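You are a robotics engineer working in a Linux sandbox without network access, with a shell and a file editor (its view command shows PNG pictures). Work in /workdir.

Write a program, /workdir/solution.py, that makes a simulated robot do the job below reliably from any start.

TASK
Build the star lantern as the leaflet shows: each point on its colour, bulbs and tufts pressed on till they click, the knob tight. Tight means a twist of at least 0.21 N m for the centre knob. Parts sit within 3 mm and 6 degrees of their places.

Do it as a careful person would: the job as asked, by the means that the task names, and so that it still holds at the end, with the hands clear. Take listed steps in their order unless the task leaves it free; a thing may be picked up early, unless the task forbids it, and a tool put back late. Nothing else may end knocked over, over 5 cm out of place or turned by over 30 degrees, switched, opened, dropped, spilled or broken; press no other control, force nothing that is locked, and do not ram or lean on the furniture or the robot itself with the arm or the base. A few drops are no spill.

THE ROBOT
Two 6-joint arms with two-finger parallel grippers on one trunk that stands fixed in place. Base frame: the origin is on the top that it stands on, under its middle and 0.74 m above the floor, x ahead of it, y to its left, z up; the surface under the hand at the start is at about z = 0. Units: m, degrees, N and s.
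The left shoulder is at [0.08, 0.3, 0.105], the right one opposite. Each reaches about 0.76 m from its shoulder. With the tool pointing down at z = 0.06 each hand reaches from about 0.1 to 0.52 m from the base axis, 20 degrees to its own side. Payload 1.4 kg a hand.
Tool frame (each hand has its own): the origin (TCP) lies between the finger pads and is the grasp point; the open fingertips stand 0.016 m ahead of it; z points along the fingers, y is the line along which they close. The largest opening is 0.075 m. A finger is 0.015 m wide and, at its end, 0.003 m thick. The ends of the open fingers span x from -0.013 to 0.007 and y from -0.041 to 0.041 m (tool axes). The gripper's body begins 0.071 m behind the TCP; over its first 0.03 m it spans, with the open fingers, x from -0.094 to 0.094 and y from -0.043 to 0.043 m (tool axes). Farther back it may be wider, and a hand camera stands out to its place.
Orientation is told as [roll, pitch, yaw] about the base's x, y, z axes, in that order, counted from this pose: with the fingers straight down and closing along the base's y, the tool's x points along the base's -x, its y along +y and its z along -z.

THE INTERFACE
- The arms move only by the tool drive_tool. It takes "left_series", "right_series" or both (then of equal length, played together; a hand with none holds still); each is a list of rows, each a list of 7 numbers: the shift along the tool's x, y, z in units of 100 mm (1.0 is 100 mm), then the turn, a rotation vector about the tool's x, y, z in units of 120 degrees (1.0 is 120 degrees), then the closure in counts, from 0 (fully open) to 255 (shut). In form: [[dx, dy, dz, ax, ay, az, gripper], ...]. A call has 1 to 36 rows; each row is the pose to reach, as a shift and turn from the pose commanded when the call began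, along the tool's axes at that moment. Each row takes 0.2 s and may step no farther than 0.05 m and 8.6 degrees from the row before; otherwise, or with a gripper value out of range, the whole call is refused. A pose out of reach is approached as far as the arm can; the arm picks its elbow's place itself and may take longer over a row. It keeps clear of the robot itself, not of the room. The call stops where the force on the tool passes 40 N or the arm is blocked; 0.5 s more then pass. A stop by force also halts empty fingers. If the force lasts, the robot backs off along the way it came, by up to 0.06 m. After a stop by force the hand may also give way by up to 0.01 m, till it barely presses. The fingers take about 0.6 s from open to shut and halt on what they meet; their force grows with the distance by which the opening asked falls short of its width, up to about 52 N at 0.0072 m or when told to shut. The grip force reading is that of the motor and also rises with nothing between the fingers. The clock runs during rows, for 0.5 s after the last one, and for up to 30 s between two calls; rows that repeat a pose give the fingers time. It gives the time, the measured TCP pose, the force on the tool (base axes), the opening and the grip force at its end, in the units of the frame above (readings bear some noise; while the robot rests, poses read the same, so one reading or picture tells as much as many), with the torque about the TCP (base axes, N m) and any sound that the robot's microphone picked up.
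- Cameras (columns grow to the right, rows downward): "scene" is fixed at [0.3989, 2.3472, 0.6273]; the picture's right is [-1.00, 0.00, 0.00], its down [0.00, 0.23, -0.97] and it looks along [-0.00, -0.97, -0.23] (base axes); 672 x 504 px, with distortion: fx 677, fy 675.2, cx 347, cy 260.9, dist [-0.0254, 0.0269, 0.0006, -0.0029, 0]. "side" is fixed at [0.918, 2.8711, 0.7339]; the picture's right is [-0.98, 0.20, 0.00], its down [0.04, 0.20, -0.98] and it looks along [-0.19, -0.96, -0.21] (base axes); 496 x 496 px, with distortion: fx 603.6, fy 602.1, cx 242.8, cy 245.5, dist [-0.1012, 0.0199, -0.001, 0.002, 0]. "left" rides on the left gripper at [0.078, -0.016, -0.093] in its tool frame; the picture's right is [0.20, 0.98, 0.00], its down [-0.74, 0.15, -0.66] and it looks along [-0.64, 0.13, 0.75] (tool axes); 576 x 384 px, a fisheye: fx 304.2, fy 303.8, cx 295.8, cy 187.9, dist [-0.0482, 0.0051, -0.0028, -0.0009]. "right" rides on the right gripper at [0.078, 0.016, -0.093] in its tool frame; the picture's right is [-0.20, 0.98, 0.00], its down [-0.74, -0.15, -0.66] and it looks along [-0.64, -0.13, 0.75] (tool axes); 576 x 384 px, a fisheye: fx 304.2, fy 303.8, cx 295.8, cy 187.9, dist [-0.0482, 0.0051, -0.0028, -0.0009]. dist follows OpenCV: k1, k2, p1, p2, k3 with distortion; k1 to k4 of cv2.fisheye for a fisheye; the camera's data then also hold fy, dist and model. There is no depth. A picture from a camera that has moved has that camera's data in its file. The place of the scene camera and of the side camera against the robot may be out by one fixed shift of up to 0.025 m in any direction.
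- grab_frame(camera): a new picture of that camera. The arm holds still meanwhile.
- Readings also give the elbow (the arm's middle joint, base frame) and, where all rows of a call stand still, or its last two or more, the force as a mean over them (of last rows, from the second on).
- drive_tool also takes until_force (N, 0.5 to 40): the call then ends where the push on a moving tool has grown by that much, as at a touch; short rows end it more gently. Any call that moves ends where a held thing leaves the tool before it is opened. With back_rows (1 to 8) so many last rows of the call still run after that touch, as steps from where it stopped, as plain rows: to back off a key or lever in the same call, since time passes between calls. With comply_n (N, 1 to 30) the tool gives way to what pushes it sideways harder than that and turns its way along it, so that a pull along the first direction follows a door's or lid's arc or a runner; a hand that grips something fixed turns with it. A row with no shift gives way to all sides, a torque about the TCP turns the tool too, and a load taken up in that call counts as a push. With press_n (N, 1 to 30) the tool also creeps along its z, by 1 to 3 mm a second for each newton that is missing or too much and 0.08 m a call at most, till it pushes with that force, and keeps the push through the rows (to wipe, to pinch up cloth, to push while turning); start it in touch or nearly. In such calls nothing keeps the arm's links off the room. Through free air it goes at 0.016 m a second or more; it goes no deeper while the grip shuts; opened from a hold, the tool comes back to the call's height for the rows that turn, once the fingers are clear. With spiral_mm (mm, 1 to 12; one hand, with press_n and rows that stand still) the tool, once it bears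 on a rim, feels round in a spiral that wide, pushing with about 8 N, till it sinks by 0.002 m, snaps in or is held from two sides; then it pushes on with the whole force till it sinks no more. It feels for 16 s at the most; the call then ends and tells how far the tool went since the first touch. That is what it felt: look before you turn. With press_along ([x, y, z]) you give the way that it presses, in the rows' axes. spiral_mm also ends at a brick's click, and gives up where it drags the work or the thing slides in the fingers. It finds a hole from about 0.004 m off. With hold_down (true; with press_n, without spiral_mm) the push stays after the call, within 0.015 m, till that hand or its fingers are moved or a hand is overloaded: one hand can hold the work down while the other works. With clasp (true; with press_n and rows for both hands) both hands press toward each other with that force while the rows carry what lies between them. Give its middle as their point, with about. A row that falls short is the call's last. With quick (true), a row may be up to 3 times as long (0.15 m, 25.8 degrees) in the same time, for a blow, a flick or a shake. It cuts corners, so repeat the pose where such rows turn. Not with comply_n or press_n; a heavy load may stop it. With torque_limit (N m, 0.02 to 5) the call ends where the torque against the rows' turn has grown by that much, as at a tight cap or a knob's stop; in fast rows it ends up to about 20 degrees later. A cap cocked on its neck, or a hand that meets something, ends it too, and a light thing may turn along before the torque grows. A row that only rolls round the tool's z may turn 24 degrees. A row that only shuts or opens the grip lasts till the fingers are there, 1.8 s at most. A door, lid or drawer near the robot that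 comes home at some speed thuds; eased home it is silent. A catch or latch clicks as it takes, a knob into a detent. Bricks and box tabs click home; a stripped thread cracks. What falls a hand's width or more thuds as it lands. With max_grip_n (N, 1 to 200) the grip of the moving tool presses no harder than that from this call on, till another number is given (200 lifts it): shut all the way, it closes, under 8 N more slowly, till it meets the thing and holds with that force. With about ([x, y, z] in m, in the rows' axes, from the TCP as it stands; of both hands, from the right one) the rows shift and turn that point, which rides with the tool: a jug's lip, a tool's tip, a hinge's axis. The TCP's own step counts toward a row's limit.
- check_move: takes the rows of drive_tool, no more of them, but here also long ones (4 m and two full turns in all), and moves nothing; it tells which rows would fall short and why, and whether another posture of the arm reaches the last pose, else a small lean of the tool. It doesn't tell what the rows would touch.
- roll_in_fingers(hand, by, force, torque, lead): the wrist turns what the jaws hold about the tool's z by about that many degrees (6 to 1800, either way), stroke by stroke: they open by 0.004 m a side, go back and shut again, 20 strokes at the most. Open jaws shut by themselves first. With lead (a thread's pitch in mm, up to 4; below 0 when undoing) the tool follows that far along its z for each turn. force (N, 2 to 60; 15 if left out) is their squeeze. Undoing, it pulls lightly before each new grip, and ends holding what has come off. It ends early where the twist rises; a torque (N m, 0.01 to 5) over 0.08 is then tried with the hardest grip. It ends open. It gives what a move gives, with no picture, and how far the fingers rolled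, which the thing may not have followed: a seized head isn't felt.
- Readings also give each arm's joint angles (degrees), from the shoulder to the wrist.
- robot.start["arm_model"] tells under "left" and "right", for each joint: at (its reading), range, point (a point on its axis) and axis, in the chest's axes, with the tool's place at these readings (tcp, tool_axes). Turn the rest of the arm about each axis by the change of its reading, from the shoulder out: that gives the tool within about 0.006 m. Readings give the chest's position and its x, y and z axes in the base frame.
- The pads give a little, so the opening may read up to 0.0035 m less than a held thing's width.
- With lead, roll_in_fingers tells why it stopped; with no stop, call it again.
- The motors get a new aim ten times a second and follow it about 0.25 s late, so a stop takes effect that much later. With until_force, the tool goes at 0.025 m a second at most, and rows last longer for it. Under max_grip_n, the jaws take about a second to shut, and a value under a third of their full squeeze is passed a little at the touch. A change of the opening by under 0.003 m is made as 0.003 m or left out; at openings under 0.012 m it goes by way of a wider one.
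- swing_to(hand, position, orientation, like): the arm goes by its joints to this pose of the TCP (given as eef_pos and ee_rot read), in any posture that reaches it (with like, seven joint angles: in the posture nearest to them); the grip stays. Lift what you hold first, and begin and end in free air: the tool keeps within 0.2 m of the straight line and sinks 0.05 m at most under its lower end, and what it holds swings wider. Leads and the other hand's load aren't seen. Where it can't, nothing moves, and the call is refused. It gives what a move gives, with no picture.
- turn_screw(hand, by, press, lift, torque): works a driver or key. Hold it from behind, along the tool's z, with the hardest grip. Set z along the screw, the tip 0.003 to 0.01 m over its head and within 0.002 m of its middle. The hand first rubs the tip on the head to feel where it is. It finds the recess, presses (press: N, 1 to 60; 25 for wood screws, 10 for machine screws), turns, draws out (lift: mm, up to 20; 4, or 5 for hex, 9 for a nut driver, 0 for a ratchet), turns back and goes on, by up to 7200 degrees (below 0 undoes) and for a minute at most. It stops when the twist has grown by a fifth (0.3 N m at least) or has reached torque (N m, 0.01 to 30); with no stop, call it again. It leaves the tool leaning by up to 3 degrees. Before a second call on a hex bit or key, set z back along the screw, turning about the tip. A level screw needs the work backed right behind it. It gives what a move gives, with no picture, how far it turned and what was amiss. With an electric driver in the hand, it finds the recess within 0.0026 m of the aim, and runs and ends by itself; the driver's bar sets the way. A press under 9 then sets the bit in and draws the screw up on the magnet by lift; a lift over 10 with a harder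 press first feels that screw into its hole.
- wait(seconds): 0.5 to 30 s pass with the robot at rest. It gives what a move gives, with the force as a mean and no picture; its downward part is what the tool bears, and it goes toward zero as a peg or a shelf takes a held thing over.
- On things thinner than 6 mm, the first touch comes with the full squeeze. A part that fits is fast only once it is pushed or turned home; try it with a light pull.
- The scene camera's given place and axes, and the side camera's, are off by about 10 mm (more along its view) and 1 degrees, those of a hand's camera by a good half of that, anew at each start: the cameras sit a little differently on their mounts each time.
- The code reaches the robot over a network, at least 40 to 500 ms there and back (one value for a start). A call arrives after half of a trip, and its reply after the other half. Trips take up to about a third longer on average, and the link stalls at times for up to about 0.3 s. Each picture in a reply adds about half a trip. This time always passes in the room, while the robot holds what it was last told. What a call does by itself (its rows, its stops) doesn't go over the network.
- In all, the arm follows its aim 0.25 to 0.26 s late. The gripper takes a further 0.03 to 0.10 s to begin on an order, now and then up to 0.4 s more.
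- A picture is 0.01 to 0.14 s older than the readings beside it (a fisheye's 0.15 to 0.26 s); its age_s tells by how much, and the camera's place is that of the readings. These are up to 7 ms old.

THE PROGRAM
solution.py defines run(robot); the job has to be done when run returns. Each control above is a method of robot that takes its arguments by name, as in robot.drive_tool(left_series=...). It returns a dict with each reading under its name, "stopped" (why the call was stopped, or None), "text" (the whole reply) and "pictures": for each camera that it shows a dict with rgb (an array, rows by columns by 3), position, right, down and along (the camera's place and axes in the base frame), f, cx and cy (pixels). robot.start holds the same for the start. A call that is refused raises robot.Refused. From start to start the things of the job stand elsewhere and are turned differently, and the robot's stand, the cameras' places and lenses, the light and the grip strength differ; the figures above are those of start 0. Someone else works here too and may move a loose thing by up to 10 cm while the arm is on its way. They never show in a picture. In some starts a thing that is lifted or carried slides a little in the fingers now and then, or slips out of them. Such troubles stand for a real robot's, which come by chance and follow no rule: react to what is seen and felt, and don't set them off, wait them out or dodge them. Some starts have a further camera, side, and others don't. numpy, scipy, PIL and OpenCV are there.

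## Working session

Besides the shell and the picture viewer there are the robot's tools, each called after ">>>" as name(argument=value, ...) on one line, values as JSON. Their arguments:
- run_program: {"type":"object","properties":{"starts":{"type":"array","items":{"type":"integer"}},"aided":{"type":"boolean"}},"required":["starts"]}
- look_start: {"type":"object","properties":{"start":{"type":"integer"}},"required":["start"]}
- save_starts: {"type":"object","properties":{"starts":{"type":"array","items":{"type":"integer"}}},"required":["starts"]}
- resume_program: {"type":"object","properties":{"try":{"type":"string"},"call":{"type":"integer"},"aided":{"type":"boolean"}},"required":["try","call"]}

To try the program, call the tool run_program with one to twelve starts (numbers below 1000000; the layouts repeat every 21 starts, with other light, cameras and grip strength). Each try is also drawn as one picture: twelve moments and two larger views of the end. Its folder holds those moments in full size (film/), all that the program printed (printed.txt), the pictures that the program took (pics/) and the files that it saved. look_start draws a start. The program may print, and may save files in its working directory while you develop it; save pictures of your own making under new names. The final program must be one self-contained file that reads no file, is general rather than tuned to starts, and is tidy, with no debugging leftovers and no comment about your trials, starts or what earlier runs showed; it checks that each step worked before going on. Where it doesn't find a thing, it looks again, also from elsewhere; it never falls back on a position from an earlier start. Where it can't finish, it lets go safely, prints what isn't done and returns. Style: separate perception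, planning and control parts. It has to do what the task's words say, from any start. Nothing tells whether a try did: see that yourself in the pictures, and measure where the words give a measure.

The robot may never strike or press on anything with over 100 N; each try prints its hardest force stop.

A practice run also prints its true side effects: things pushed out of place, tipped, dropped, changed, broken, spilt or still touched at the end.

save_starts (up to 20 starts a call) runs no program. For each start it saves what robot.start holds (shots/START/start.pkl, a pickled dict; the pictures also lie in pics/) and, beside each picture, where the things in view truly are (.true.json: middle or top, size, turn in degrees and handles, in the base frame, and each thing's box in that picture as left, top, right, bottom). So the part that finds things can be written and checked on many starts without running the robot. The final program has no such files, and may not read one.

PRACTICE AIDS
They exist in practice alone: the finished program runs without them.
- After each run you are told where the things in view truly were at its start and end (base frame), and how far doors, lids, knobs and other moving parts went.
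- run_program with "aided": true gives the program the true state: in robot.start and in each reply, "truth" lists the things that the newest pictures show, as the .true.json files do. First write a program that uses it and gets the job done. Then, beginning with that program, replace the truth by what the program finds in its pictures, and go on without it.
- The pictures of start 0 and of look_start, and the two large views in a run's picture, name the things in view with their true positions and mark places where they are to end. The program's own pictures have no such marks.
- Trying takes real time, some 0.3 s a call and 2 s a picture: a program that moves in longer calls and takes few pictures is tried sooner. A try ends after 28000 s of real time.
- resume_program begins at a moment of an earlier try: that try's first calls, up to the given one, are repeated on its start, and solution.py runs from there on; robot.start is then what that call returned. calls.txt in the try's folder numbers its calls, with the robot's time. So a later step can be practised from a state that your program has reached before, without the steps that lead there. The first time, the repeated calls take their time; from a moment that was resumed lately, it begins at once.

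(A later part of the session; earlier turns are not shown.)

```bash
cd /workdir && cat parts/30_vision.py parts/40_world.py
```

```text
# =============================================================================
# Perception: single pictures
# =============================================================================

WOOD = np.array([0.25, -0.39, 4.9])
# A colour is a product of ramps over (log red/green, log blue/green, log green, raw brightness):
# their weights, the value where the ramp is 0 and the value where it is 1.
COLOUR_RULES = {
    "wood": [((1, 0, 0, 0), 0.14, 0.2), ((1, 0.6, 0, 0), 0.18, 0.1), ((0.9, 1, 0, 0), -0.32, -0.24), ((0, 0, 1, 0), 3.8, 4.2)],
    "white": [((1, 0, 0, 0), 0.2, 0.13), ((1, 0, 0, 0), -0.16, -0.08), ((0, 1, 0, 0), -0.58, -0.44),
              ((0, 1, 0, 0), 0.14, 0.06), ((0, 0, 1, 0), 4.2, 4.6)],
    "red": [((1, 0.6, 0, 0), 0.14, 0.3), ((1, 0, 0, 0), 0.1, 0.25)],
    "yellow": [((0.9, 1, 0, 0), -0.22, -0.37), ((1, 0, 0, 0), -0.1, 0)],
    "green": [((1, 0, 0, 0), -0.08, -0.22), ((0, 1, 0, 0), -0.08, -0.22)],
    "blue": [((0, 1, 0, 0), 0.03, 0.13), ((-0.3, 1, 0, 0), 0, 0.1), ((0, 0, 0, 1), 40, 60)],
    "dark": [((0, 0, 0, 1), 115, 45)],
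}


class Picture:
    """One fisheye picture: its lens, its colours and the search for edges."""

    def __init__(self, data):
        self.focal = np.array([data["f"], data["fy"]])
        self.centre = np.array([data["cx"], data["cy"]])
        self.k = np.r_[data["dist"][::-1], 1]
        self.image = cv2.GaussianBlur(np.asarray(data["rgb"], np.float32), (0, 0), 0.7)
        self.size = np.array(self.image.shape[1::-1])

    def project(self, points):
        """Pixels of points given in the camera's axes."""
        r = np.hypot(points[..., 0], points[..., 1]) + 1e-12
        angle = np.minimum(np.arctan2(r, points[..., 2]), 1.5)
        return points[..., :2] * (angle * np.polyval(self.k, angle ** 2) / r)[..., None] * self.focal + self.centre

    def inside(self, pixels, border=4):
        within = np.all((pixels > border) & (pixels < self.size - 1 - border), axis=-1)
        return within & (np.linalg.norm((pixels - self.centre) / self.focal, axis=-1) < 0.96)

    @staticmethod
    def sample(image, pixels):
        flat = pixels.reshape(-1, 2).astype(np.float32)
        grid = np.resize(flat, (len(flat) // 1024 + 1, 1024, 2))
        values = cv2.remap(image, grid, None, cv2.INTER_LINEAR, borderMode=cv2.BORDER_REPLICATE)
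        return values.reshape(grid.shape[0] * 1024, -1)[:len(flat)].reshape(pixels.shape[:-1] + image.shape[2:])

    def tints(self):
        """Log colour ratios and brightness, balanced on the table's wood."""
        red, green, blue = cv2.split(np.log(self.image + 8))
        tints = cv2.merge([red - green, blue - green, green])
        some, wood = tints[::4, ::4].reshape(-1, 3), WOOD
        for _ in range(4):
            near = some[(np.linalg.norm(some[:, :2] - wood[:2], axis=1) < 0.15) & (some[:, 2] > 4)]
            wood = np.median(near, axis=0) if len(near) > 300 else wood
        return tints + (WOOD - wood).astype(np.float32)

    @cached_property
    def colours(self):
        """For each name in COLOURS, how much every pixel has of it (0 to 1)."""
        tints = np.dstack([self.tints(), self.image.max(2)])
        return np.array([np.prod([np.clip((tints @ np.float32(w) - zero) / (full - zero), 0, 1)
                                  for w, zero, full in COLOUR_RULES[name]], axis=0) for name in COLOURS])

    def find_edges(self, pixels, normals, reach, inner=None):
        """Distance along each normal to the best edge within reach, and its strength (0 to 1).

        With inner colours the edge is where that colour ends, else where the picture changes.
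        """
        offsets = np.arange(-reach - 3, reach + 3.01, 0.5)
        rays = pixels[:, None] + normals[:, None] * offsets[:, None]
        if inner is None:
            side = (normals[:, ::-1] * [-1, 1])[:, None]
            values = sum(self.sample(self.image, rays + s * side) for s in (-1, 0, 1)) / 3
            change = np.linalg.norm(values[:, 6:-4] - values[:, 4:-6], axis=2) / 30
        else:
            values = np.zeros(rays.shape[:2])
            for c in np.unique(inner):
                values[inner == c] = self.sample(self.colours[c], rays[inner == c])
            change = sum(values[:, 5 - s:-5 - s] - np.roll(values, -s, axis=1)[:, 5:-5] for s in (1, 3, 5)) / 2.4
        offsets = offsets[6:-6]
        before, middle, after = change[:, :-2], change[:, 1:-1], change[:, 2:]
        peaks = middle * (middle >= before) * (middle > after)
        best = np.arange(len(pixels)), (peaks * np.exp(-(offsets / reach) ** 2)).argmax(1)
        bend = np.minimum(before[best] - 2 * middle[best] + after[best], -1e-6)
        return offsets[best[1]] + np.clip((before[best] - after[best]) / bend / 4, -0.5, 0.5), np.clip(peaks[best], 0, 1)


def image_edges(picture, points, directions):
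    """Pixels and outward normals of edge points in camera axes, and the normals' pull on the points."""
    pixels = picture.project(points)
    slopes = np.stack([picture.project(points + step) - pixels for step in np.eye(3) * 1e-5], -1) * 1e5
    tangents = unit(np.einsum("nij,nj->ni", slopes, directions))
    normals = tangents[:, ::-1] * [-1, 1]
    return pixels, normals, np.einsum("ni,nij->nj", normals, slopes)


def hidden(points, eye, faces):
    """Which points have one of these convex bodies between them and the eye."""
    out = np.zeros(len(points), bool)
    for body in faces:
        depth = -0.3 * MM - body[:, 3] - points @ body[:, :3].T
        rate = (eye - points) @ body[:, :3].T
        at = depth / np.where(np.abs(rate) < 1e-9, 1e-9, rate)
        out |= np.where(rate < 0, at, 0).max(1).clip(0) < np.where(rate >= 0, at, 1).min(1).clip(None, 1)
    return out


# =============================================================================
# Perception: fitting models to pictures
# =============================================================================

class Fit:
    """A shape's pose in one picture, refined from a guess by its edges.

    start is the guess in the camera's axes, spread the covariance of its twist,
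    and covered tells for points in the camera's axes whether something hides them.
    """

    def __init__(self, picture, shape, start, spread, covered, blur):
        self.picture, self.shape, self.start, self.covered = picture, shape, start, covered
        self.spread = spread + blur
        doubt, results = self.doubt(), []
        for approach in (self.as_guessed, self.by_outline, self.by_colour):
            self.twist, self.info, self.pull = np.zeros(6), np.zeros((6, 6)), np.zeros(6)
            self.count = self.match = 0
            approach(doubt)
            for reach in (2.5, 2.0):
                self.refine(reach)
            self.tint = agreement(picture, shape, self.pose, covered)
            strain = self.twist @ np.linalg.solve(self.spread, self.twist)
            results.append((self.good + self.match - 0.004 * strain, dict(vars(self))))
            if self.good and self.match > 0.82:
                break
        vars(self).update(max(results, key=lambda result: result[0])[1])
        soften = np.linalg.inv(np.eye(6) + self.info @ blur)
        self.info, self.pull = soften @ self.info, soften @ self.pull

    @property
    def pose(self):
        return nudged(self.start, self.twist)

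    @property
    def good(self):
        sharp = self.count > 80 and self.match > 0.78
        return (self.count >= max(10, 150 * self.shape.radius) and self.match > self.shape.crispness
                and self.tint > (0.2 if sharp else 0.55))

    def slopes(self, points, pulls):
        return np.c_[pulls, np.cross(points - self.start[:3, 3], pulls)]

    def doubt(self):
        """How many pixels the guess may be off."""
        points = apply(self.start, self.shape.corners[::max(len(self.shape.corners) // 24, 1)])
        points = points[self.picture.inside(self.picture.project(points), -30)]
        worst = 0.0
        for direction in np.eye(3)[:2] if len(points) else ():
            slopes = self.slopes(points, image_edges(self.picture, points, np.tile(direction, (len(points), 1)))[2])
            worst = max(worst, np.einsum("ni,ij,nj->n", slopes, self.spread, slopes).mean())
        return np.clip(3 * np.sqrt(worst), 3, 60)

    def as_guessed(self, doubt):
        self.refine(min(doubt, 4))

    def by_outline(self, doubt):
        self.slide(doubt, with_edges=True)
        for reach in (7, 5, 3.5):
            self.refine(min(doubt, reach))

    def by_colour(self, doubt):
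        reach = min(doubt, 8 if self.slide(doubt, with_edges=False) else 45)
        while reach > 2.5:
            self.refine(reach, by_colour=True)
            reach *= 0.65

    def slide(self, reach, with_edges):
        """Shifts the guess across the picture to where its colours, and its edges too, agree best."""
        picture = self.picture
        points, colours = visible_spots(picture, self.shape, self.start, self.covered)
        if len(points) < 4:
            return False
        shifts = np.stack(np.meshgrid(*[np.linspace(-reach, reach, 2 * int(reach / 2) + 1)] * 2), -1).reshape(-1, 2)
        pixels = picture.project(points) + shifts[:, None]
        score = sum(picture.sample(picture.colours[c], pixels[:, colours == c]).sum(1) for c in np.unique(colours)) / len(points)
        rim, directions, _ = self.visible_edges()
        if with_edges and len(rim):
            stride = len(rim) // 150 + 1
            pixels, normals, _ = image_edges(picture, rim[::stride], directions[::stride])
            pixels = pixels + shifts[:, None]
            change = picture.sample(picture.image, pixels + 1.5 * normals) - picture.sample(picture.image, pixels - 1.5 * normals)
            score += np.minimum(np.linalg.norm(change, axis=-1) / 45, 1).mean(1)
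        weights = np.exp(40 * score - 40 * score.max() - 2 * (shifts ** 2).sum(1) / reach ** 2)
        best = np.linalg.norm(shifts - shifts[weights.argmax()], axis=1) < 6
        shift = np.average(shifts[best], axis=0, weights=weights[best])
        middle = np.tile(points.mean(0), (2, 1))
        _, normals, pulls = image_edges(picture, middle, np.eye(3)[:2])
        slopes = self.slopes(middle, pulls)
        self.twist = self.spread @ slopes.T @ np.linalg.solve(slopes @ self.spread @ slopes.T + np.eye(2), normals @ shift)
        return True

    def visible_edges(self):
        """Points and directions in the camera's axes, and inner colours, of the edges that should show."""
        now = self.pose
        eye = inverse(now)[:3, 3]
        points, directions, inner = self.shape.edges(eye)
        keep = self.picture.inside(self.picture.project(apply(now, points)))
        keep[keep] = ~hidden(points[keep], eye, self.shape.faces)
        keep[keep] = ~self.covered(apply(now, points[keep]))
        return apply(now, points[keep]), directions[keep] @ now[:3, :3].T, inner[keep]

    def refine(self, reach, by_colour=False):
        points, directions, inner = self.visible_edges()
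        keep = (inner >= 0) | (not by_colour)
        if keep.sum() < 6:
            return
        picture, points = self.picture, points[keep]
        pixels, normals, pulls = image_edges(picture, points, directions[keep])
        offsets, strength = picture.find_edges(pixels, normals, reach, inner[keep] if by_colour else None)
        slopes = self.slopes(points, pulls)
        offsets += slopes @ self.twist
        density = min(1, self.shape.spacing * picture.focal[0] / np.linalg.norm(points, axis=1).mean() / 4)
        for _ in range(5):
            miss = offsets - slopes @ self.twist
            weights = density * strength / (1 + (4 * miss / reach) ** 2) * min(1, 2.5 / reach)
            self.info, self.pull = slopes.T @ (slopes * weights[:, None]), slopes.T @ (weights * offsets)
            self.twist = np.linalg.solve(np.eye(6) + self.spread @ self.info, self.spread @ self.pull)
        self.count, self.match = len(miss), np.mean((np.abs(miss) < 1.2) & (strength > 0.2))
        self.pixels = pixels


def visible_spots(picture, shape, place, covered):
    """The shape's colour spots that should show, in the camera's axes, and their colours."""
    points = np.vstack([np.zeros((0, 3))] + [p for p, _ in shape.spots])
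    colours = np.array([COLOURS.index(c) for p, c in shape.spots for _ in p], int)
    eye = inverse(place)[:3, 3]
    keep = picture.inside(picture.project(apply(place, points)))
    keep[keep] = ~hidden(points[keep] + 2 * MM * unit(eye - points[keep]), eye, shape.faces)
    keep[keep] = ~covered(apply(place, points[keep]))
    return apply(place, points[keep]), colours[keep]


def agreement(picture, shape, place, covered):
    """How well a shape's colours show at a place in the camera's axes; middling if few of them are in view."""
    points, colours = visible_spots(picture, shape, place, covered)
    u, v = picture.project(points).round().astype(int).T
    return (picture.colours[colours, v, u].sum() + 2 * 0.7) / (len(points) + 2)


# =============================================================================
# Perception: one estimate of the arms' errors and of where things are
# =============================================================================

STIFFNESS = np.array([80.0, 80, 80, 10, 10, 10])
FLEX = np.array([0.03, 0.03, 0.03, 0.2, 0.2, 0.2]) * DEG
SLACK = np.array([0.26, 0.33, 0.33, 0.14, 0.16, 0.12]) * DEG
SLACK_TORQUE = np.array([0.5, 0.5, 0.5, 0.17, 0.17, 0.17])


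def gravity(chain, q):
    """The torque that the arm's weight puts on each joint."""
    places, rots = chain.links(q)
    masses = [(1.24, (places[0] + places[1]) / 2), (0.85, places[1] + rots[2] @ [-0.054, 0, 0.12]),
              (0.46, places[2] + rots[3] @ [0, 0, 0.055]), (0.35, places[3] + rots[4] @ [0, 0, 0.036]),
              (0.7, places[3] + rots[5] @ [0, 0, 0.09])]
    torque = np.zeros(6)
    for link, (mass, centre) in enumerate(masses, 2):
        torque[:link] -= 9.81 * mass * chain.jacobian(q, centre)[2, :link]
    return torque


def give(torque):
    """How far each link stays behind its motor under a motor torque."""
    return FLEX * torque + SLACK * np.tanh(torque / SLACK_TORQUE)


class Calibration:
    """How an arm's true links and camera differ from what its motors read."""

    BASE, OFFSET, GIVE, WOBBLE, MOUNT = slice(0, 6), slice(6, 12), slice(12, 18), slice(18, 24), slice(24, 30)
    SPREAD = np.r_[0.012, 0.006, 0.002, np.array([0.25, 0.2, 0.01, 0.7, 0.6, 1.0, 3.0, 2.0, 3.5]) * DEG, [0.3] * 6,
                   np.array([0.04, 0.03, 0.03, 0.05, 0.05, 0.05]) * DEG, 0.006, 0.004, 0.006, [0.45 * DEG] * 3]

    def __init__(self, chain):
        self.chain, side = chain, chain.side
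        axes = np.array([[0.203 * side, 0.979, 0], [-0.7385, 0.153 * side, -0.6567], [-0.643, 0.133 * side, 0.754]])
        self.nominal = pose([0.078, -0.016 * side, -0.093], Rotation.from_matrix(axes.T).as_matrix())
        self.errors = np.zeros(30)
        self.errors[self.BASE] = 0, 0, -0.002, 0, -0.85 * DEG, 0

    @property
    def base(self):
        return nudged(pose(self.chain.base), self.errors[self.BASE]) @ pose(-self.chain.base)

    @property
    def mount(self):
        return nudged(self.nominal, self.errors[self.MOUNT])

    def lead(self, lag):
        """Link angles less motor angles, while the links give by lag."""
        return self.errors[self.OFFSET] + self.errors[self.WOBBLE] - lag * (1 + self.errors[self.GIVE])

    def tool(self, angles):
        return self.base @ self.chain.tool(angles)

    def solve(self, tool):
        return self.chain.solve(inverse(self.base) @ tool, self.errors[self.OFFSET])

    def tool_slopes(self, motors, lag):
        """The tool's twist per unit of each error."""
        angles = motors + self.lead(lag)
        jacobian = self.chain.jacobian(angles)
        base = carry(self.chain.tool(angles)[:3, 3] - self.chain.base)
        return np.hstack([base, jacobian, -jacobian * lag, jacobian, np.zeros((6, 6))])


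def carry(arm):
    """Carries a twist over to a point that lies arm away on the same body."""
    out = np.eye(6)
    out[:3, 3:] = np.cross(np.eye(3), arm).T
    return out


def both(rot):
    return np.kron(np.eye(2), rot)


class View:
    """A picture together with the state of the arm that took it."""

    def __init__(self, hand, picture, motors, lag, opening):
        self.hand, self.picture, self.motors, self.lag, self.opening = hand, picture, motors, lag, opening
        self.mask = None


class Thing:
    """A part: its pose is in the base frame, or in the tool's axes while a hand holds it."""

    def __init__(self, kind, shape, colour=None):
        self.kind, self.shape, self.colour = kind, shape, colour
        self.name = f"{colour} {kind}" if colour else kind
        self.pose = self.home = self.holder = self.seat = self.slot = None
        self.mounted = []

    @property
    def landmarks(self):
        """The large pieces by which the thing is located."""
        return [self] + [part for part in self.mounted if part.kind == "point"]


# How far a picture's fit of a kind is trusted: across and along the view per metre of distance, and in turn.
BLUR = {"frame": (0.0004, 0.001, 0.03), "point": (0.002, 0.006, 0.5), "hand": (0.001, 0.004, 0.1),
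        "leaflet": (0.02, 0.05, 3.0)}
SMALL_BLUR = (0.003, 0.05, 3.0)
PLAY = np.array([0.6 * MM, 0.6 * MM, 0.4 * MM, 0.2 * DEG, 0.2 * DEG, 0.7 * DEG])


def blur_of(kind, place):
    across, depth, angle = BLUR.get(kind, SMALL_BLUR)
    at = place[:3, 3]
    blur = np.diag([across ** 2 * (at @ at)] * 3 + [(angle * DEG) ** 2] * 3)
    blur[:3, :3] += depth ** 2 * np.outer(at, at)
    return blur


class World:
    """A Kalman filter over both arms' errors and the poses of all things."""

    def __init__(self, things):
        self.things = things
        self.arms = {hand: Calibration(chain) for hand, chain in CHAINS.items()}
        self.slots = {hand: slice(30 * i, 30 * i + 30) for i, hand in enumerate(CHAINS)}
        for i, thing in enumerate(things):
            thing.slot = slice(60 + 6 * i, 66 + 6 * i)
        self.cov = np.diag(np.r_[Calibration.SPREAD, Calibration.SPREAD, np.zeros(6 * len(things))] ** 2)
        self.last_motors = {}

    def put(self, thing, place, spread, holder=None):
        """Sets a thing's pose anew; spread holds the deviations of its twist."""
        thing.pose, thing.holder = place, holder
        self.cov[thing.slot] = self.cov[:, thing.slot] = 0
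        for part in thing.mounted:
            self.attach(part, thing, part.seat)
        self.loosen(thing, spread)

    def attach(self, part, thing, seat):
        """Sets a part on a seat that is given in a thing's axes."""
        part.pose, part.holder, part.seat = thing.pose @ seat, None, seat
        link = carry(part.pose[:3, 3] - thing.pose[:3, 3])
        self.cov[part.slot] = link @ self.cov[thing.slot]
        self.cov[:, part.slot] = self.cov[:, thing.slot] @ link.T
        self.loosen(part, PLAY)
        if part not in thing.mounted:
            thing.mounted.append(part)

    @staticmethod
    def forget(thing):
        for part in [thing] + thing.mounted:
            part.pose = part.holder = None

    def loosen(self, thing, spread):
        """Allows for a thing having moved, together with those that are mounted on it."""
        slopes = np.zeros((len(self.cov), 6))
        for part in [thing] + thing.mounted:
            slopes[part.slot] = carry(part.pose[:3, 3] - thing.pose[:3, 3]) * spread
        self.cov += slopes @ slopes.T

    def snapshot(self):
        return self.cov.copy(), [arm.errors.copy() for arm in self.arms.values()], [thing.pose for thing in self.things]

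    def restore(self, snapshot):
        self.cov, errors, poses = snapshot
        for arm, values in zip(self.arms.values(), errors):
            arm.errors = values
        for thing, place in zip(self.things, poses):
            thing.pose = place

    def tool(self, view):
        arm = self.arms[view.hand]
        return arm.tool(view.motors + arm.lead(view.lag))

    def camera(self, view):
        return self.tool(view) @ self.arms[view.hand].mount

    def relative(self, view, thing):
        """A thing's pose in the camera's axes, and its twist there per unit of the state."""
        arm, tool = self.arms[view.hand], self.tool(view)
        camera = tool @ arm.mount
        place = tool @ thing.pose if thing.holder else thing.pose
        slopes = np.zeros((6, len(self.cov)))
        own = slopes[:, self.slots[view.hand]]
        if not thing.holder:
            own -= carry(place[:3, 3] - tool[:3, 3]) @ arm.tool_slopes(view.motors, view.lag)
        own[:, arm.MOUNT] = -carry(place[:3, 3] - camera[:3, 3]) @ both(tool[:3, :3])
        if thing.slot:
            slopes[:, thing.slot] = both(tool[:3, :3]) if thing.holder else np.eye(6)
        return inverse(camera) @ place, both(camera[:3, :3].T) @ slopes

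    def correct(self, slopes, info, pull):
        spread = self.cov @ slopes.T
        gain = spread @ np.linalg.inv(np.eye(6) + info @ slopes @ spread)
        step = gain @ pull
        self.cov -= gain @ info @ spread.T
        self.cov = (self.cov + self.cov.T) / 2
        for hand, arm in self.arms.items():
            arm.errors += step[self.slots[hand]]
        for thing in self.things:
            if thing.pose is not None:
                thing.pose = nudged(thing.pose, step[thing.slot])

    def touch(self, view, part, thing, excess):
        """Takes in that a held part rests on a thing, where the estimate has it higher by excess."""
        (held, held_slopes), (place, slopes) = self.relative(view, part), self.relative(view, thing)
        up = np.r_[self.camera(view)[2, :3], 0, 0, 0] / (0.6 * MM)
        self.correct(held_slopes - carry(held[:3, 3] - place[:3, 3]) @ slopes, np.outer(up, up), -up * excess / (0.6 * MM))

    def follow(self, hand, motors):
        """Lets the short-lived part of an arm's error fade as its joints move on."""
        kept = np.exp(-np.abs(motors - self.last_motors.get(hand, motors)).max() / (12 * DEG))
        self.last_motors[hand] = motors
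        index = np.arange(len(self.cov))[self.slots[hand]][Calibration.WOBBLE]
        self.arms[hand].errors[Calibration.WOBBLE] *= kept
        self.cov[index] *= kept
        self.cov[:, index] *= kept
        self.cov[index, index] += (1 - kept ** 2) * Calibration.SPREAD[Calibration.WOBBLE] ** 2

    def hand_mask(self, view):
        """The pixels that the hand and its load fill."""
        if view.mask is not None:
            return view.mask
        mask = np.zeros(view.picture.image.shape[:2], np.uint8)
        mount = self.arms[view.hand].mount
        load = [apply(t.pose, body) for t in self.things if t.holder == view.hand for body in t.shape.bodies]
        for cloud in hand_shape(view.opening).bodies + load:
            rim = along(outline(cloud, mount[:3, 3]), 2 * MM)[0]
            cv2.fillPoly(mask, [view.picture.project(apply(inverse(mount), rim)).round().astype(np.int32)], 1)
        view.mask = cv2.dilate(mask, np.ones((7, 7), np.uint8))
        return view.mask

    def in_sight(self, view, points):
        """The pixels of points in the base frame, and whether they lie in the picture and off the hand."""
        pixels = view.picture.project((points - self.camera(view)[:3, 3]) @ self.camera(view)[:3, :3])
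        return pixels, view.picture.inside(pixels) & (view.picture.sample(self.hand_mask(view), pixels) == 0)

    def cover(self, view, thing):
        """A test for points in the camera's axes: does the hand or another thing hide them?"""
        to_camera, mount = inverse(self.camera(view)), inverse(self.arms[view.hand].mount)
        others = [(t.shape, to_camera @ t.pose) for t in self.things if t is not thing and t.pose is not None and not t.holder]
        if thing.holder:
            others.append((hand_shape(view.opening), mount))

        def covered(points):
            out = np.zeros(len(points), bool)
            if not thing.holder:
                out = view.picture.sample(self.hand_mask(view), view.picture.project(points)) > 0
            rays, lengths = unit(points), np.linalg.norm(points, axis=1)
            for shape, place in others:
                at = place[:3, 3]
                near = np.linalg.norm(at - rays * np.minimum(rays @ at, lengths)[:, None], axis=1) < shape.extent
                if near.any():
                    back = inverse(place)
                    out[near] |= hidden(apply(back, points[near]), back[:3, 3], shape.faces)
            return out
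        return covered

    def fit(self, view, thing):
        place, slopes = self.relative(view, thing)
        spread = slopes @ self.cov @ slopes.T
        return Fit(view.picture, thing.shape, place, spread, self.cover(view, thing), blur_of(thing.kind, place)), slopes

    def fit_mount(self, view):
        """Finds the camera's place on the hand from the outline of the fingers."""
        for _ in range(2):
            hand = Thing("hand", hand_shape(view.opening, self.arms[view.hand].mount[1, 3]))
            hand.pose, hand.holder, hand.shape.faces = pose(), view.hand, []
            place, slopes = self.relative(view, hand)
            fit = Fit(view.picture, hand.shape, place, slopes @ self.cov @ slopes.T,
                      lambda points: np.zeros(len(points), bool), blur_of("hand", place))
            self.correct(slopes, fit.info, fit.pull)
        return fit
```

```bash
cd /workdir && cat parts/45_search.py parts/50_room.py parts/52_views.py parts/55_grips.py
```

```text
# =============================================================================
# Perception: finding things and keeping track of them
# =============================================================================

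AREA = (-0.15, 0.95), (-0.65, 0.85)
STANDING = {"bulb": 6 * MM}
NEW_SPREAD = np.array([0.008, 0.008, 0.0003, 0.002, 0.002, 0.1])
SLIDE_SPREAD = np.array([3 * MM, 0.2 * MM, 3 * MM, 0.5 * DEG, 5 * DEG, 3 * DEG])


def table_grid(step, area=AREA):
    x, y = np.meshgrid(*[np.arange(low, high, step) for low, high in area])
    return np.c_[x.ravel(), y.ravel(), np.zeros(x.size)]


def votes(world, views, spots, places):
    """How well colour spots agree with the views, for each place (-0.5 to 0.5)."""
    total, weight = np.zeros(len(places)), np.full(len(places), 0.4)
    count = sum(len(points) for points, _ in spots)
    for view in views:
        distance = np.linalg.norm(places[:, :3, 3] - world.camera(view)[:3, 3], axis=1)
        nearness = np.minimum(0.3 / distance, 1.2) ** 2 / count
        for points, colour in spots:
            pixels, seen = world.in_sight(view, apply(places, points))
            shares = view.picture.sample(view.picture.colours[COLOURS.index(colour)], pixels)
            total += nearness * (seen * (shares - 0.5)).sum(1)
            weight += nearness * seen.sum(1)
    return total / weight


def taken(world, points, but, margin=0.0):
    """Which points lie over another thing, or within margin of it."""
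    out = np.zeros(len(points), bool)
    for thing in world.things:
        if thing not in but and thing.pose is not None and not thing.holder:
            local = apply(inverse(thing.pose), points)
            local[:, 2] = 3 * MM
            if thing.kind == "frame" or thing.shape.round:
                out |= np.hypot(local[:, 0], local[:, 1]) < min(thing.shape.radius, 0.145) + margin
            else:
                out |= np.any([(local @ faces[:, :3].T + faces[:, 3]).max(1) < margin for faces in thing.shape.faces], axis=0)
    return out


def candidates(world, views, thing, area):
    """The likeliest places of a thing that stands on the table, best first."""
    shape = thing.shape
    step = np.clip(shape.radius / 3.5, 3.5 * MM, 15 * MM)
    cells = table_grid(step, area) + UP * STANDING.get(thing.kind, 0)
    cells = cells[~taken(world, cells, [thing] + [t for t in world.things if t.kind == "block"], 6 * MM)]
    points, colour = min(shape.spots, key=lambda spots: np.hypot(*spots[0].T[:2]).min())
    key = [(points[[np.hypot(*points.T[:2]).argmin()]] * [0, 0, 1], colour)]
    if thing.kind == "frame":
        key = [(circle(0.008, 0.02, 3), "white")]
    score = votes(world, views, key, pose(cells)) + (len(thing.landmarks) > 1)
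    cells, score = cells[score > 0], score[score > 0]
    if shape.radius < 0.1 and len(cells):
        score += votes(world, views, [(circle(shape.radius + 0.013, 0.005, 6), "wood")], pose(cells))
    cells = cells[np.argsort(-score)[:2500 if shape.radius > 0.1 else 500]]
    if not len(cells):
        return
    yaws = np.arange(0, 360, 360 if shape.round else 15) * DEG
    places = pose(cells[:, None], turn(2, yaws)).reshape(-1, 4, 4)
    spots = [(p, c) for p, c in shape.spots + shape.halo if all(c != part.colour for part in thing.mounted)]
    spots += [(apply(part.seat, p), c) for part in thing.landmarks[1:] for p, c in part.shape.spots]
    for stride in (4, 1):
        score = votes(world, views, [(p[::stride], c) for p, c in spots], places)
        best = np.argsort(-score)[:600]
        places, score = places[best], score[best]
    nearby = np.array(list(itertools.product((-1, -0.5, 0, 0.5, 1), repeat=3))) * [step, step, 12 * DEG * (not shape.round)]
    nearby, found = flat_pose(*np.unique(nearby, axis=0).T), []
    for place in places[score > 0.05]:
        if all(np.linalg.norm(place[:3, 3] - other[:3, 3]) > 3 * step for other in found):
            found.append(place)
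            score = votes(world, views, spots, place @ nearby)
            weights = np.exp(100 * (score - score.max()))
            middle = np.average(np.c_[nearby[:, :2, 3], yaw_of(nearby)], axis=0, weights=weights)
            yield place @ flat_pose(*middle)


def expected(world, view, thing):
    """Whether enough of a thing should show in a view to be worth a fit."""
    place = world.relative(view, thing)[0]
    if np.linalg.norm(place[:3, 3]) > min(0.3 + 8 * thing.shape.radius, 0.8):
        return False
    points = apply(place, thing.shape.edges(inverse(place)[:3, 3])[0][::3])
    seen = view.picture.inside(view.picture.project(points))
    seen[seen] = ~world.cover(view, thing)(points[seen])
    return seen.mean() > (0.06 if thing.mounted else 0.3 if thing.shape.radius > 0.1 else 0.55)


def track(world, view, thing):
    """Fits a thing in a view and takes that in; returns whether the view bears it out. A held part may have slid."""
    def slid():
        return np.linalg.norm(np.cross(fit.twist[:3], unit(fit.start[:3, 3]))) > 1.5 * MM or np.linalg.norm(fit.twist[3:]) > 5 * DEG

    fit, slopes = world.fit(view, thing)
    if thing.holder and (slid() or not fit.good):
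        before, first = world.snapshot(), fit
        world.loosen(thing, SLIDE_SPREAD)
        fit, slopes = world.fit(view, thing)
        if not (fit.good and slid()):
            world.restore(before)
            fit = first
        log("slide?", fit is not first, fit.twist * ([1000] * 3 + [1 / DEG] * 3))
    log_fit(world, view, thing, fit)
    if fit.good:
        world.correct(slopes, fit.info, fit.pull)
    return fit.good


def confirm(world, views, thing):
    """Fits a thing in the views that should show it; returns how many fits agree and how many do not."""
    pairs = [(view, part) for view in views for part in thing.landmarks if expected(world, view, part)]
    pairs.sort(key=lambda pair: np.linalg.norm(world.relative(*pair)[0][:3, 3]))
    agreed = sum(track(world, view, part) for view, part in pairs)
    return agreed, len(pairs) - agreed


def find(world, views, things, area=AREA):
    """Looks for things of one kind in the views, and takes those that the views bear out into the world."""
    missing = [thing for thing in things if thing.pose is None]
    for place in itertools.islice(candidates(world, views, missing[0], area), len(missing) + 4) if missing else ():
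        thing = missing[0]
        if taken(world, place[None, :3, 3], [t for t in world.things if t.kind == "block"])[0]:
            continue
        before = world.snapshot()
        world.put(thing, place, NEW_SPREAD * [1, 1, 1, 1, 1, not thing.shape.round])
        agreed, refused = confirm(world, views, thing)
        if agreed > refused / 2 and agreed >= min(len(views), 2) - (refused == 0):
            missing.pop(0)
            if not missing:
                break
        else:
            world.restore(before)
    return not missing


# =============================================================================
# Planning: free room and routes
# =============================================================================

# Balls that fill one finger, row by row: z, first and last x, distance from the pad, radius (mm).
FINGER_ROWS = ((11.5, -6, 6, 1.5, 2.5), (6, -10, 5, 2, 3), (-1, -16, 4, 3, 3.5), (-9, -22, 3, 4, 4.5),
               (-19, -29, 1, 6, 6.5), (-31, -38, -1, 9, 9), (-45, -48, -4, 12, 11.5), (-63, -80, -5, 14, 14))


def hand_balls(side, opening, coarse=False):
    """Balls (x, y, z, radius) that fill the hand, in the tool's axes."""
    balls = [(x, s * (opening / MM / 2 + y), z, r) for z, back, front, y, r in FINGER_ROWS for s in (-1, 1)
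             for x in np.linspace(back, front, int((front - back) / (1.6 * r)) + 2)]
    if coarse:
        balls = [(-10, 0, -20, 55), (-50, 0, -55, 60)]
    balls += [(x, y, -84, 24) for x in (-72, -44, -12) for y in (-24, 24)]
    balls += [(-44, 0, -125, 33), (-44, 0, -165, 35), (79, -16 * side, -94, 19), (50, -10 * side, -112, 18), (12, 0, -120, 20)]
    return np.array(balls) * MM


def load_balls(thing, held):
    """Small balls on the underside of a thing that has the pose held in the tool's axes."""
    corners = thing.shape.corners
    rim = along(outline(corners * [1, 1, 0], UP), 12 * MM)[0]
    points = apply(held, np.vstack([rim, rim[::2] / 2]))
    return np.c_[points, np.zeros(len(points))]


def arm_balls(chain, angles, carried):
    """Centres and radii of the balls that the tool carries, followed by those of the arm."""
    places, rots = chain.links(angles)
    motor = rots[3][..., 0] * 0.06
    arm = [places[3], places[3] + motor, places[3] - motor] + [places[1] + (places[2] - places[1]) * s for s in (1, 0.66, 0.33, 0)]
    centres = np.concatenate([apply(pose(places[4], rots[5]), carried[:, :3]), np.stack(arm, -2)], -2)
    return centres, np.r_[carried[:, 3], 0.04, 0.035, 0.035, 0.045, 0.04, 0.04, 0.05]


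def from_segment(points, a, b):
    a, b = np.asarray(a, float)[..., None, :], np.asarray(b, float)[..., None, :]
    share = np.clip(((points - a) * (b - a)).sum(-1) / ((b - a) ** 2).sum(-1), 0, 1)
    return np.linalg.norm(points - a - share[..., None] * (b - a), axis=-1)


class Room:
    """The room that one arm has among the things, the other arm and the robot's body.

    The arm keeps above floor, and near the trunk for as long as the wall is not found.
    """

    ENOUGH, ROUTE_MARGIN, NEAR = 0.035, 0.022, np.array([0.39, 0.43])

    def __init__(self, world, hand, opening, other, load=None, ignore=(), floor=0.0):
        self.arm, self.other, self.floor = world.arms[hand], other, floor
        self.walled = any(thing.kind == "leaflet" and thing.pose is None for thing in world.things)
        self.carried = hand_balls(self.arm.chain.side, opening)
        if load is not None:
            self.carried = np.vstack([self.carried, load])
        self.obstacles = [(t.shape, t.pose) for t in world.things if t.pose is not None and not t.holder and t not in ignore]

    def body_gap(self, angles):
        """The distance from the robot's own body, by a rough model of it."""
        chain = self.arm.chain
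        centres, radii = arm_balls(chain, angles, self.carried)
        places = chain.links(angles)[0]
        own = np.minimum(from_segment(centres, chain.base * [1, 1, 0], chain.base) - 0.045,
                         from_segment(centres, places[0], places[1]) - 0.042)
        own[..., -4:] = 1
        plates = np.linalg.norm((np.abs(centres * [1, chain.side, 1] - [0.06, 0.3, 0]) - [0.035, 0.1, 0.02]).clip(0), axis=-1)
        mast = np.minimum(from_segment(centres, (-0.007, 0, 0), (-0.007, 0, 0.055)) - 0.05,
                          from_segment(centres, (0, 0, 0.05), (-0.18, 0, 0.6)) - 0.028)
        return (np.minimum(np.minimum(own, plates), mast) - radii).min(-1)

    def gap(self, angles):
        """The distance from the table, the things and the other arm, up to ENOUGH."""
        centres, radii = arm_balls(self.arm.chain, angles, self.carried)
        points, radii = apply(self.arm.base, centres.reshape(-1, 3)), np.tile(radii, len(centres))
        gaps = np.minimum(points[:, 2] - radii - self.floor, self.ENOUGH)
        if self.walled:
            gaps = np.minimum(gaps, (self.NEAR - np.abs(points[:, :2])).min(1) - radii)
        for shape, place in self.obstacles:
            near = np.flatnonzero(np.linalg.norm(points - place[:3, 3], axis=1) < shape.extent + radii + self.ENOUGH)
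            local = apply(inverse(place), points[near])
            low = local[:, 2] < shape.height + radii[near] + self.ENOUGH
            near, local = near[low], local[low]
            for faces in shape.faces if len(near) else ():
                gaps[near] = np.minimum(gaps[near], (local @ faces[:, :3].T + faces[:, 3]).max(1) - radii[near])
        for centre, radius in zip(*self.other):
            gaps = np.minimum(gaps, np.linalg.norm(points - centre, axis=1) - radii - radius - 0.02)
        return gaps.reshape(len(centres), -1).min(1)

    def clearance(self, angles):
        return np.minimum(self.gap(angles), self.body_gap(angles))

    def route(self, start, goal, rng):
        """Joint waypoints of a short free way from start to goal, or None."""
        ends = np.array([start, goal])
        slack = self.clearance(ends) - 0.002

        def free(a, b):
            steps = np.linspace(a, b, int(np.abs(a - b).max() / (2 * DEG)) + 2)
            relief = slack + 0.06 * np.abs(steps[:, None] - ends).max(2)
            return np.all(self.clearance(steps) > np.minimum(relief.min(1), self.ROUTE_MARGIN))

        if free(start, goal):
            return ends
        chain = self.arm.chain
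        for spread in (0.25, 0.5, 0.8):
            nodes = start + (goal - start) * rng.uniform(-0.2, 1.2, (400, 1)).clip(0, 1)
            nodes += rng.normal(0, spread, (400, 6)) * rng.uniform(0.3, 1, (400, 1)) * [0.6, 1, 1, 1, 1, 1]
            nodes = np.clip(nodes, np.maximum(chain.low + 4 * DEG, [-9, -9, 22 * DEG, -9, -1.2, -9]),
                            np.minimum(chain.high - 4 * DEG, [9, 9, 9, 9, 1.2, 9]))
            nodes = np.vstack([ends, nodes[self.clearance(nodes) > self.ROUTE_MARGIN + 0.005][:120]])
            lengths = np.linalg.norm((nodes[:, None] - nodes) * [2, 2, 1.5, 1, 0.7, 0.5], axis=2) + 0.2
            proven = set()
            for _ in range(120):
                before = dijkstra(lengths, indices=1, return_predecessors=True)[1]
                way = [0]
                while way[-1] != 1 and before[way[-1]] >= 0:
                    way.append(before[way[-1]])
                if way[-1] != 1:
                    break
                for a, b in sorted(set(itertools.pairwise(way)) - proven):
                    if not free(nodes[a], nodes[b]):
                        lengths[a, b] = lengths[b, a] = 0
                        break
                    proven.add((a, b))
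                else:
                    return nodes[way]
        return None


# =============================================================================
# Planning: where to look from
# =============================================================================

def sight(world, sample, cameras, points):
    """How well each camera pose shows each point (0 to 1); sample is any view by that camera."""
    local = apply(inverse(cameras), points)
    pixels, distance = sample.picture.project(local), np.linalg.norm(local, axis=-1)
    seen = sample.picture.inside(pixels, 20) & (sample.picture.sample(world.hand_mask(sample), pixels) == 0)
    steep = (cameras[..., None, 2, 3] - points[:, 2]) / distance
    return seen * np.clip(0.28 / distance, 0, 1) ** 2 * np.clip(steep / 0.6, 0, 1)


def lookouts(room, rng, count=2500):
    """Free joint values at which the camera looks down on the table, and its poses there."""
    arm = room.arm
    angles = rng.uniform([-100, -45, 35, 15, -50, -110], [100, 70, 140, 85, 50, 110], (count, 6)) * DEG
    tools = arm.tool(angles)
    cameras = tools @ arm.mount
    keep = np.flatnonzero((tools[:, 2, 3] > 0.07) & (cameras[:, 2, 3] < 0.42) & (cameras[:, 2, 2] < -0.35))
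    keep = keep[room.clearance(angles[keep]) > 0.03]
    return angles[keep], cameras[keep]


def effort(start, angles):
    return 1 + 0.25 * np.linalg.norm((angles - start) * [2, 2, 1.5, 1, 0.7, 0.5], axis=-1)


def telling_lookouts(world, room, sample, start, thing, rng):
    """Lookouts on a thing, first those that tell the most about the arm's errors."""
    angles, cameras = lookouts(room, rng)
    quality = sight(world, sample, cameras, apply(thing.pose, thing.shape.corners[::7])).mean(1)
    best = np.argsort(-quality)[:40]
    doubts = []
    for q in angles[best]:
        slopes = world.relative(View(sample.hand, None, q, sample.lag, sample.opening), thing)[1] * np.repeat([1, 0.2], 3)[:, None]
        doubts.append(np.linalg.slogdet(np.eye(6) + slopes @ world.cov @ slopes.T / MM ** 2)[1])
    return angles[best[np.argsort(-np.array(doubts) * quality[best] / effort(start, angles[best]))]]


# =============================================================================
# Planning: grips
# =============================================================================

# How each kind is held: height of the fingertips on it, its width there (mm), and the squeeze (N).
GRIPS = {"bulb": (13.0, 18.0, 30), "point": (50.0, 15.7, 50), "rosette": (8.0, 27.7, 40),
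         "knob": (3.5, 29.8, 50), "tuft": (6.0, 27.0, 30)}
FINGERTIPS = np.array([FINGER["tip"], FINGER["tip_back"]]) * [MM, 0, MM]
PAD = np.array([0, 0, 9 * MM])
HEADINGS = np.arange(0, 360, 15) * DEG
PITCHES = np.arange(-30, 66, 5) * DEG
TURNS = pose(rot=turn(2, HEADINGS))


def grip_pose(kind, heading, pitch):
    """The tool's pose in the axes of a part that it holds."""
    rot = tool_turn(heading, pitch)
    place = -rot @ PAD
    place[..., 2] = GRIPS[kind][0] * MM - (rot @ FINGERTIPS.T)[..., 2, :].min(-1)
    return pose(place, rot)


def approach_opening(kind):
    return (GRIPS[kind][1] + 18) * MM


def rise_of(kind):
    """How far the hand comes straight down on a part."""
    return 0.06 if kind == "point" else 0.04


def tool_costs(room, tools, rise):
    """How awkward it is for one arm to come down by rise on each tool pose; inf where it fails."""
    low, low_margin = room.arm.solve(shifted(tools, UP * 0.008))
    high, high_margin = room.arm.solve(shifted(tools, UP * rise))
    margin = np.minimum(low_margin, high_margin)
    costs = np.full(margin.shape, np.inf)
    ok = margin > 2.5 * DEG
    if ok.any():
        gap = np.minimum(room.gap(low[ok]), room.gap(high[ok]) - 0.004)
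        body = np.minimum(room.body_gap(low[ok]), room.body_gap(high[ok]))
        cost = ((np.arctan2(-tools[ok][:, 2, 0], -tools[ok][:, 2, 2]) - 10 * DEG) / (35 * DEG)) ** 2
        cost += (low[ok][:, 4] / (45 * DEG)) ** 2 + (low[ok][:, 5] / (130 * DEG)) ** 2
        cost += 3 * np.exp(-margin[ok] / (4 * DEG)) + 12 * np.exp(-gap / 0.004) + 8 * np.exp(-body / 0.014)
        costs[ok] = np.where((gap > 0.003) & (body > 0), cost, np.inf)
    return costs


def grip_costs(room, kind, place, rise=None):
    """The cost of each grip (pitch by heading) on a part at place."""
    return tool_costs(room, place @ grip_pose(kind, HEADINGS, PITCHES[:, None]), rise or rise_of(kind))


def with_first_turn(kind, costs):
    """Costs by heading at a seat; the knob also needs the headings of its first turn."""
    return np.max([np.roll(costs, k, -1) for k in range(4 if kind == "knob" else 1)], axis=0)


def staging_spots(world, thing, yaw):
    """Places between the things where one of them can be set down, and the turns in which it fits at each."""
    others = np.array([t.home[:2] for t in world.things if t.home is not None])
    cells = table_grid(0.045, zip(others.min(0), others.max(0)))
    hull = ConvexHull(others).equations
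    cells = cells[(cells[:, :2] @ hull[:, :2].T + hull[:, 2]).max(1) < 0.02]
    places = pose(cells, turn(2, yaw))
    rim = along(outline(thing.shape.corners * [1, 1, 0], UP), 15 * MM)[0]
    points = apply(places[:, None] @ TURNS, np.vstack([rim, rim[::3] / 2])).reshape(-1, 3)
    blocked = taken(world, points, [thing], 0.02) | (np.hypot(*points.T[:2]) < 0.08)
    blocked |= np.all(np.abs(np.abs(points[:, :2]) - [0.06, 0.3]) < [0.07, 0.125], axis=1)
    fits = ~blocked.reshape(len(cells), len(HEADINGS), -1).any(2)
    return places[fits.any(1)], fits[fits.any(1)]


class Transfer:
    """One carry of a part: the hand, its grip in the part's axes, and the staging place unless it goes to its seat."""

    def __init__(self, hand, pitch, grip, staging, cost):
        self.hand, self.pitch, self.grip, self.staging, self.cost = hand, pitch, grip, staging, cost


EXTRA_CARRY = 2.5


def plan_transfer(world, rooms, thing, goal, failed=()):
    """The first carry of the easiest way to bring a thing to goal, over staging spots if need be; or None.

    Grips like those of the failed transfers are shunned.
    """
    def costs_at(place):
        return np.array([grip_costs(room, thing.kind, place) for room in rooms.values()])

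    def any_way(costs):
        return np.broadcast_to(costs.min(-1, keepdims=True), costs.shape) if thing.shape.round else costs

    source, at_goal = costs_at(thing.pose), any_way(with_first_turn(thing.kind, costs_at(goal)))
    for transfer in failed:
        source[list(rooms).index(transfer.hand), np.abs(PITCHES - transfer.pitch) < 8 * DEG] += 1.5
    onward, extra = at_goal, EXTRA_CARRY * (4 if thing.kind == "bulb" else 1)
    if (source + onward).min() > extra + 1:
        spots, fits = staging_spots(world, thing, yaw_of(goal))
        staged = np.array([[any_way(np.roll(costs, -k, -1)) for k in range(len(HEADINGS))] for costs in map(costs_at, spots)])
        for _ in range(2 if len(spots) else 0):
            via = staged + np.where(fits, extra + (staged + onward).min((2, 3, 4)), np.inf)[:, :, None, None, None]
            onward = np.minimum(at_goal, via.min((0, 1)))
    total = source + onward
    if not np.isfinite(total.min()):
        return None
    best = hand, pitch, heading = np.unravel_index(total.argmin(), total.shape)
    staging = None
    if onward[best] < at_goal[best]:
        spot, k = np.unravel_index(via[:, :, hand, pitch, heading].argmin(), fits.shape)
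        staging = spots[spot] @ TURNS[k]
    return Transfer(list(rooms)[hand], PITCHES[pitch], grip_pose(thing.kind, HEADINGS[heading], PITCHES[pitch]), staging, total.min())


def easiest_turn(room, thing, place, at_seat):
    """The pose at a place that is the easiest for the hand that holds a thing; None if it cannot get there."""
    places = place @ (TURNS if thing.shape.round else TURNS[:1])
    costs = tool_costs(room, places @ inverse(thing.pose), rise_of(thing.kind))
    costs = with_first_turn(thing.kind, costs) if at_seat else costs
    return places[costs.argmin()] if np.isfinite(costs.min()) else None


def easiest_spot(world, room, thing):
    """The free pose on the table that is the easiest for the hand that holds a thing; or None."""
    spots, fits = staging_spots(world, thing, 0.0)
    places = (spots[:, None] @ TURNS)[fits]
    costs = tool_costs(room, places @ inverse(thing.pose), rise_of(thing.kind))
    return places[costs.argmin()] if np.isfinite(costs).any() else None


def plan_stroke(rooms, knob):
    """The hand, pitch, first heading and clockwise sweep of the best stroke for turning the knob; or None."""
    strokes = []
    for hand, room in rooms.items():
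        for pitch, row in zip(PITCHES, grip_costs(room, knob.kind, pose(knob.pose[:3, 3]), rise=0.015)):
            for first, heading in enumerate(HEADINGS):
                run = list(itertools.takewhile(lambda cost: cost < 6.5, np.roll(row[::-1], first + 1)[:14]))
                if len(run) > 2:
                    strokes.append((len(run) - 1.5 * np.mean(run), hand, pitch, heading, (len(run) - 1) * HEADINGS[1]))
    return max(strokes)[1:] if strokes else None
```

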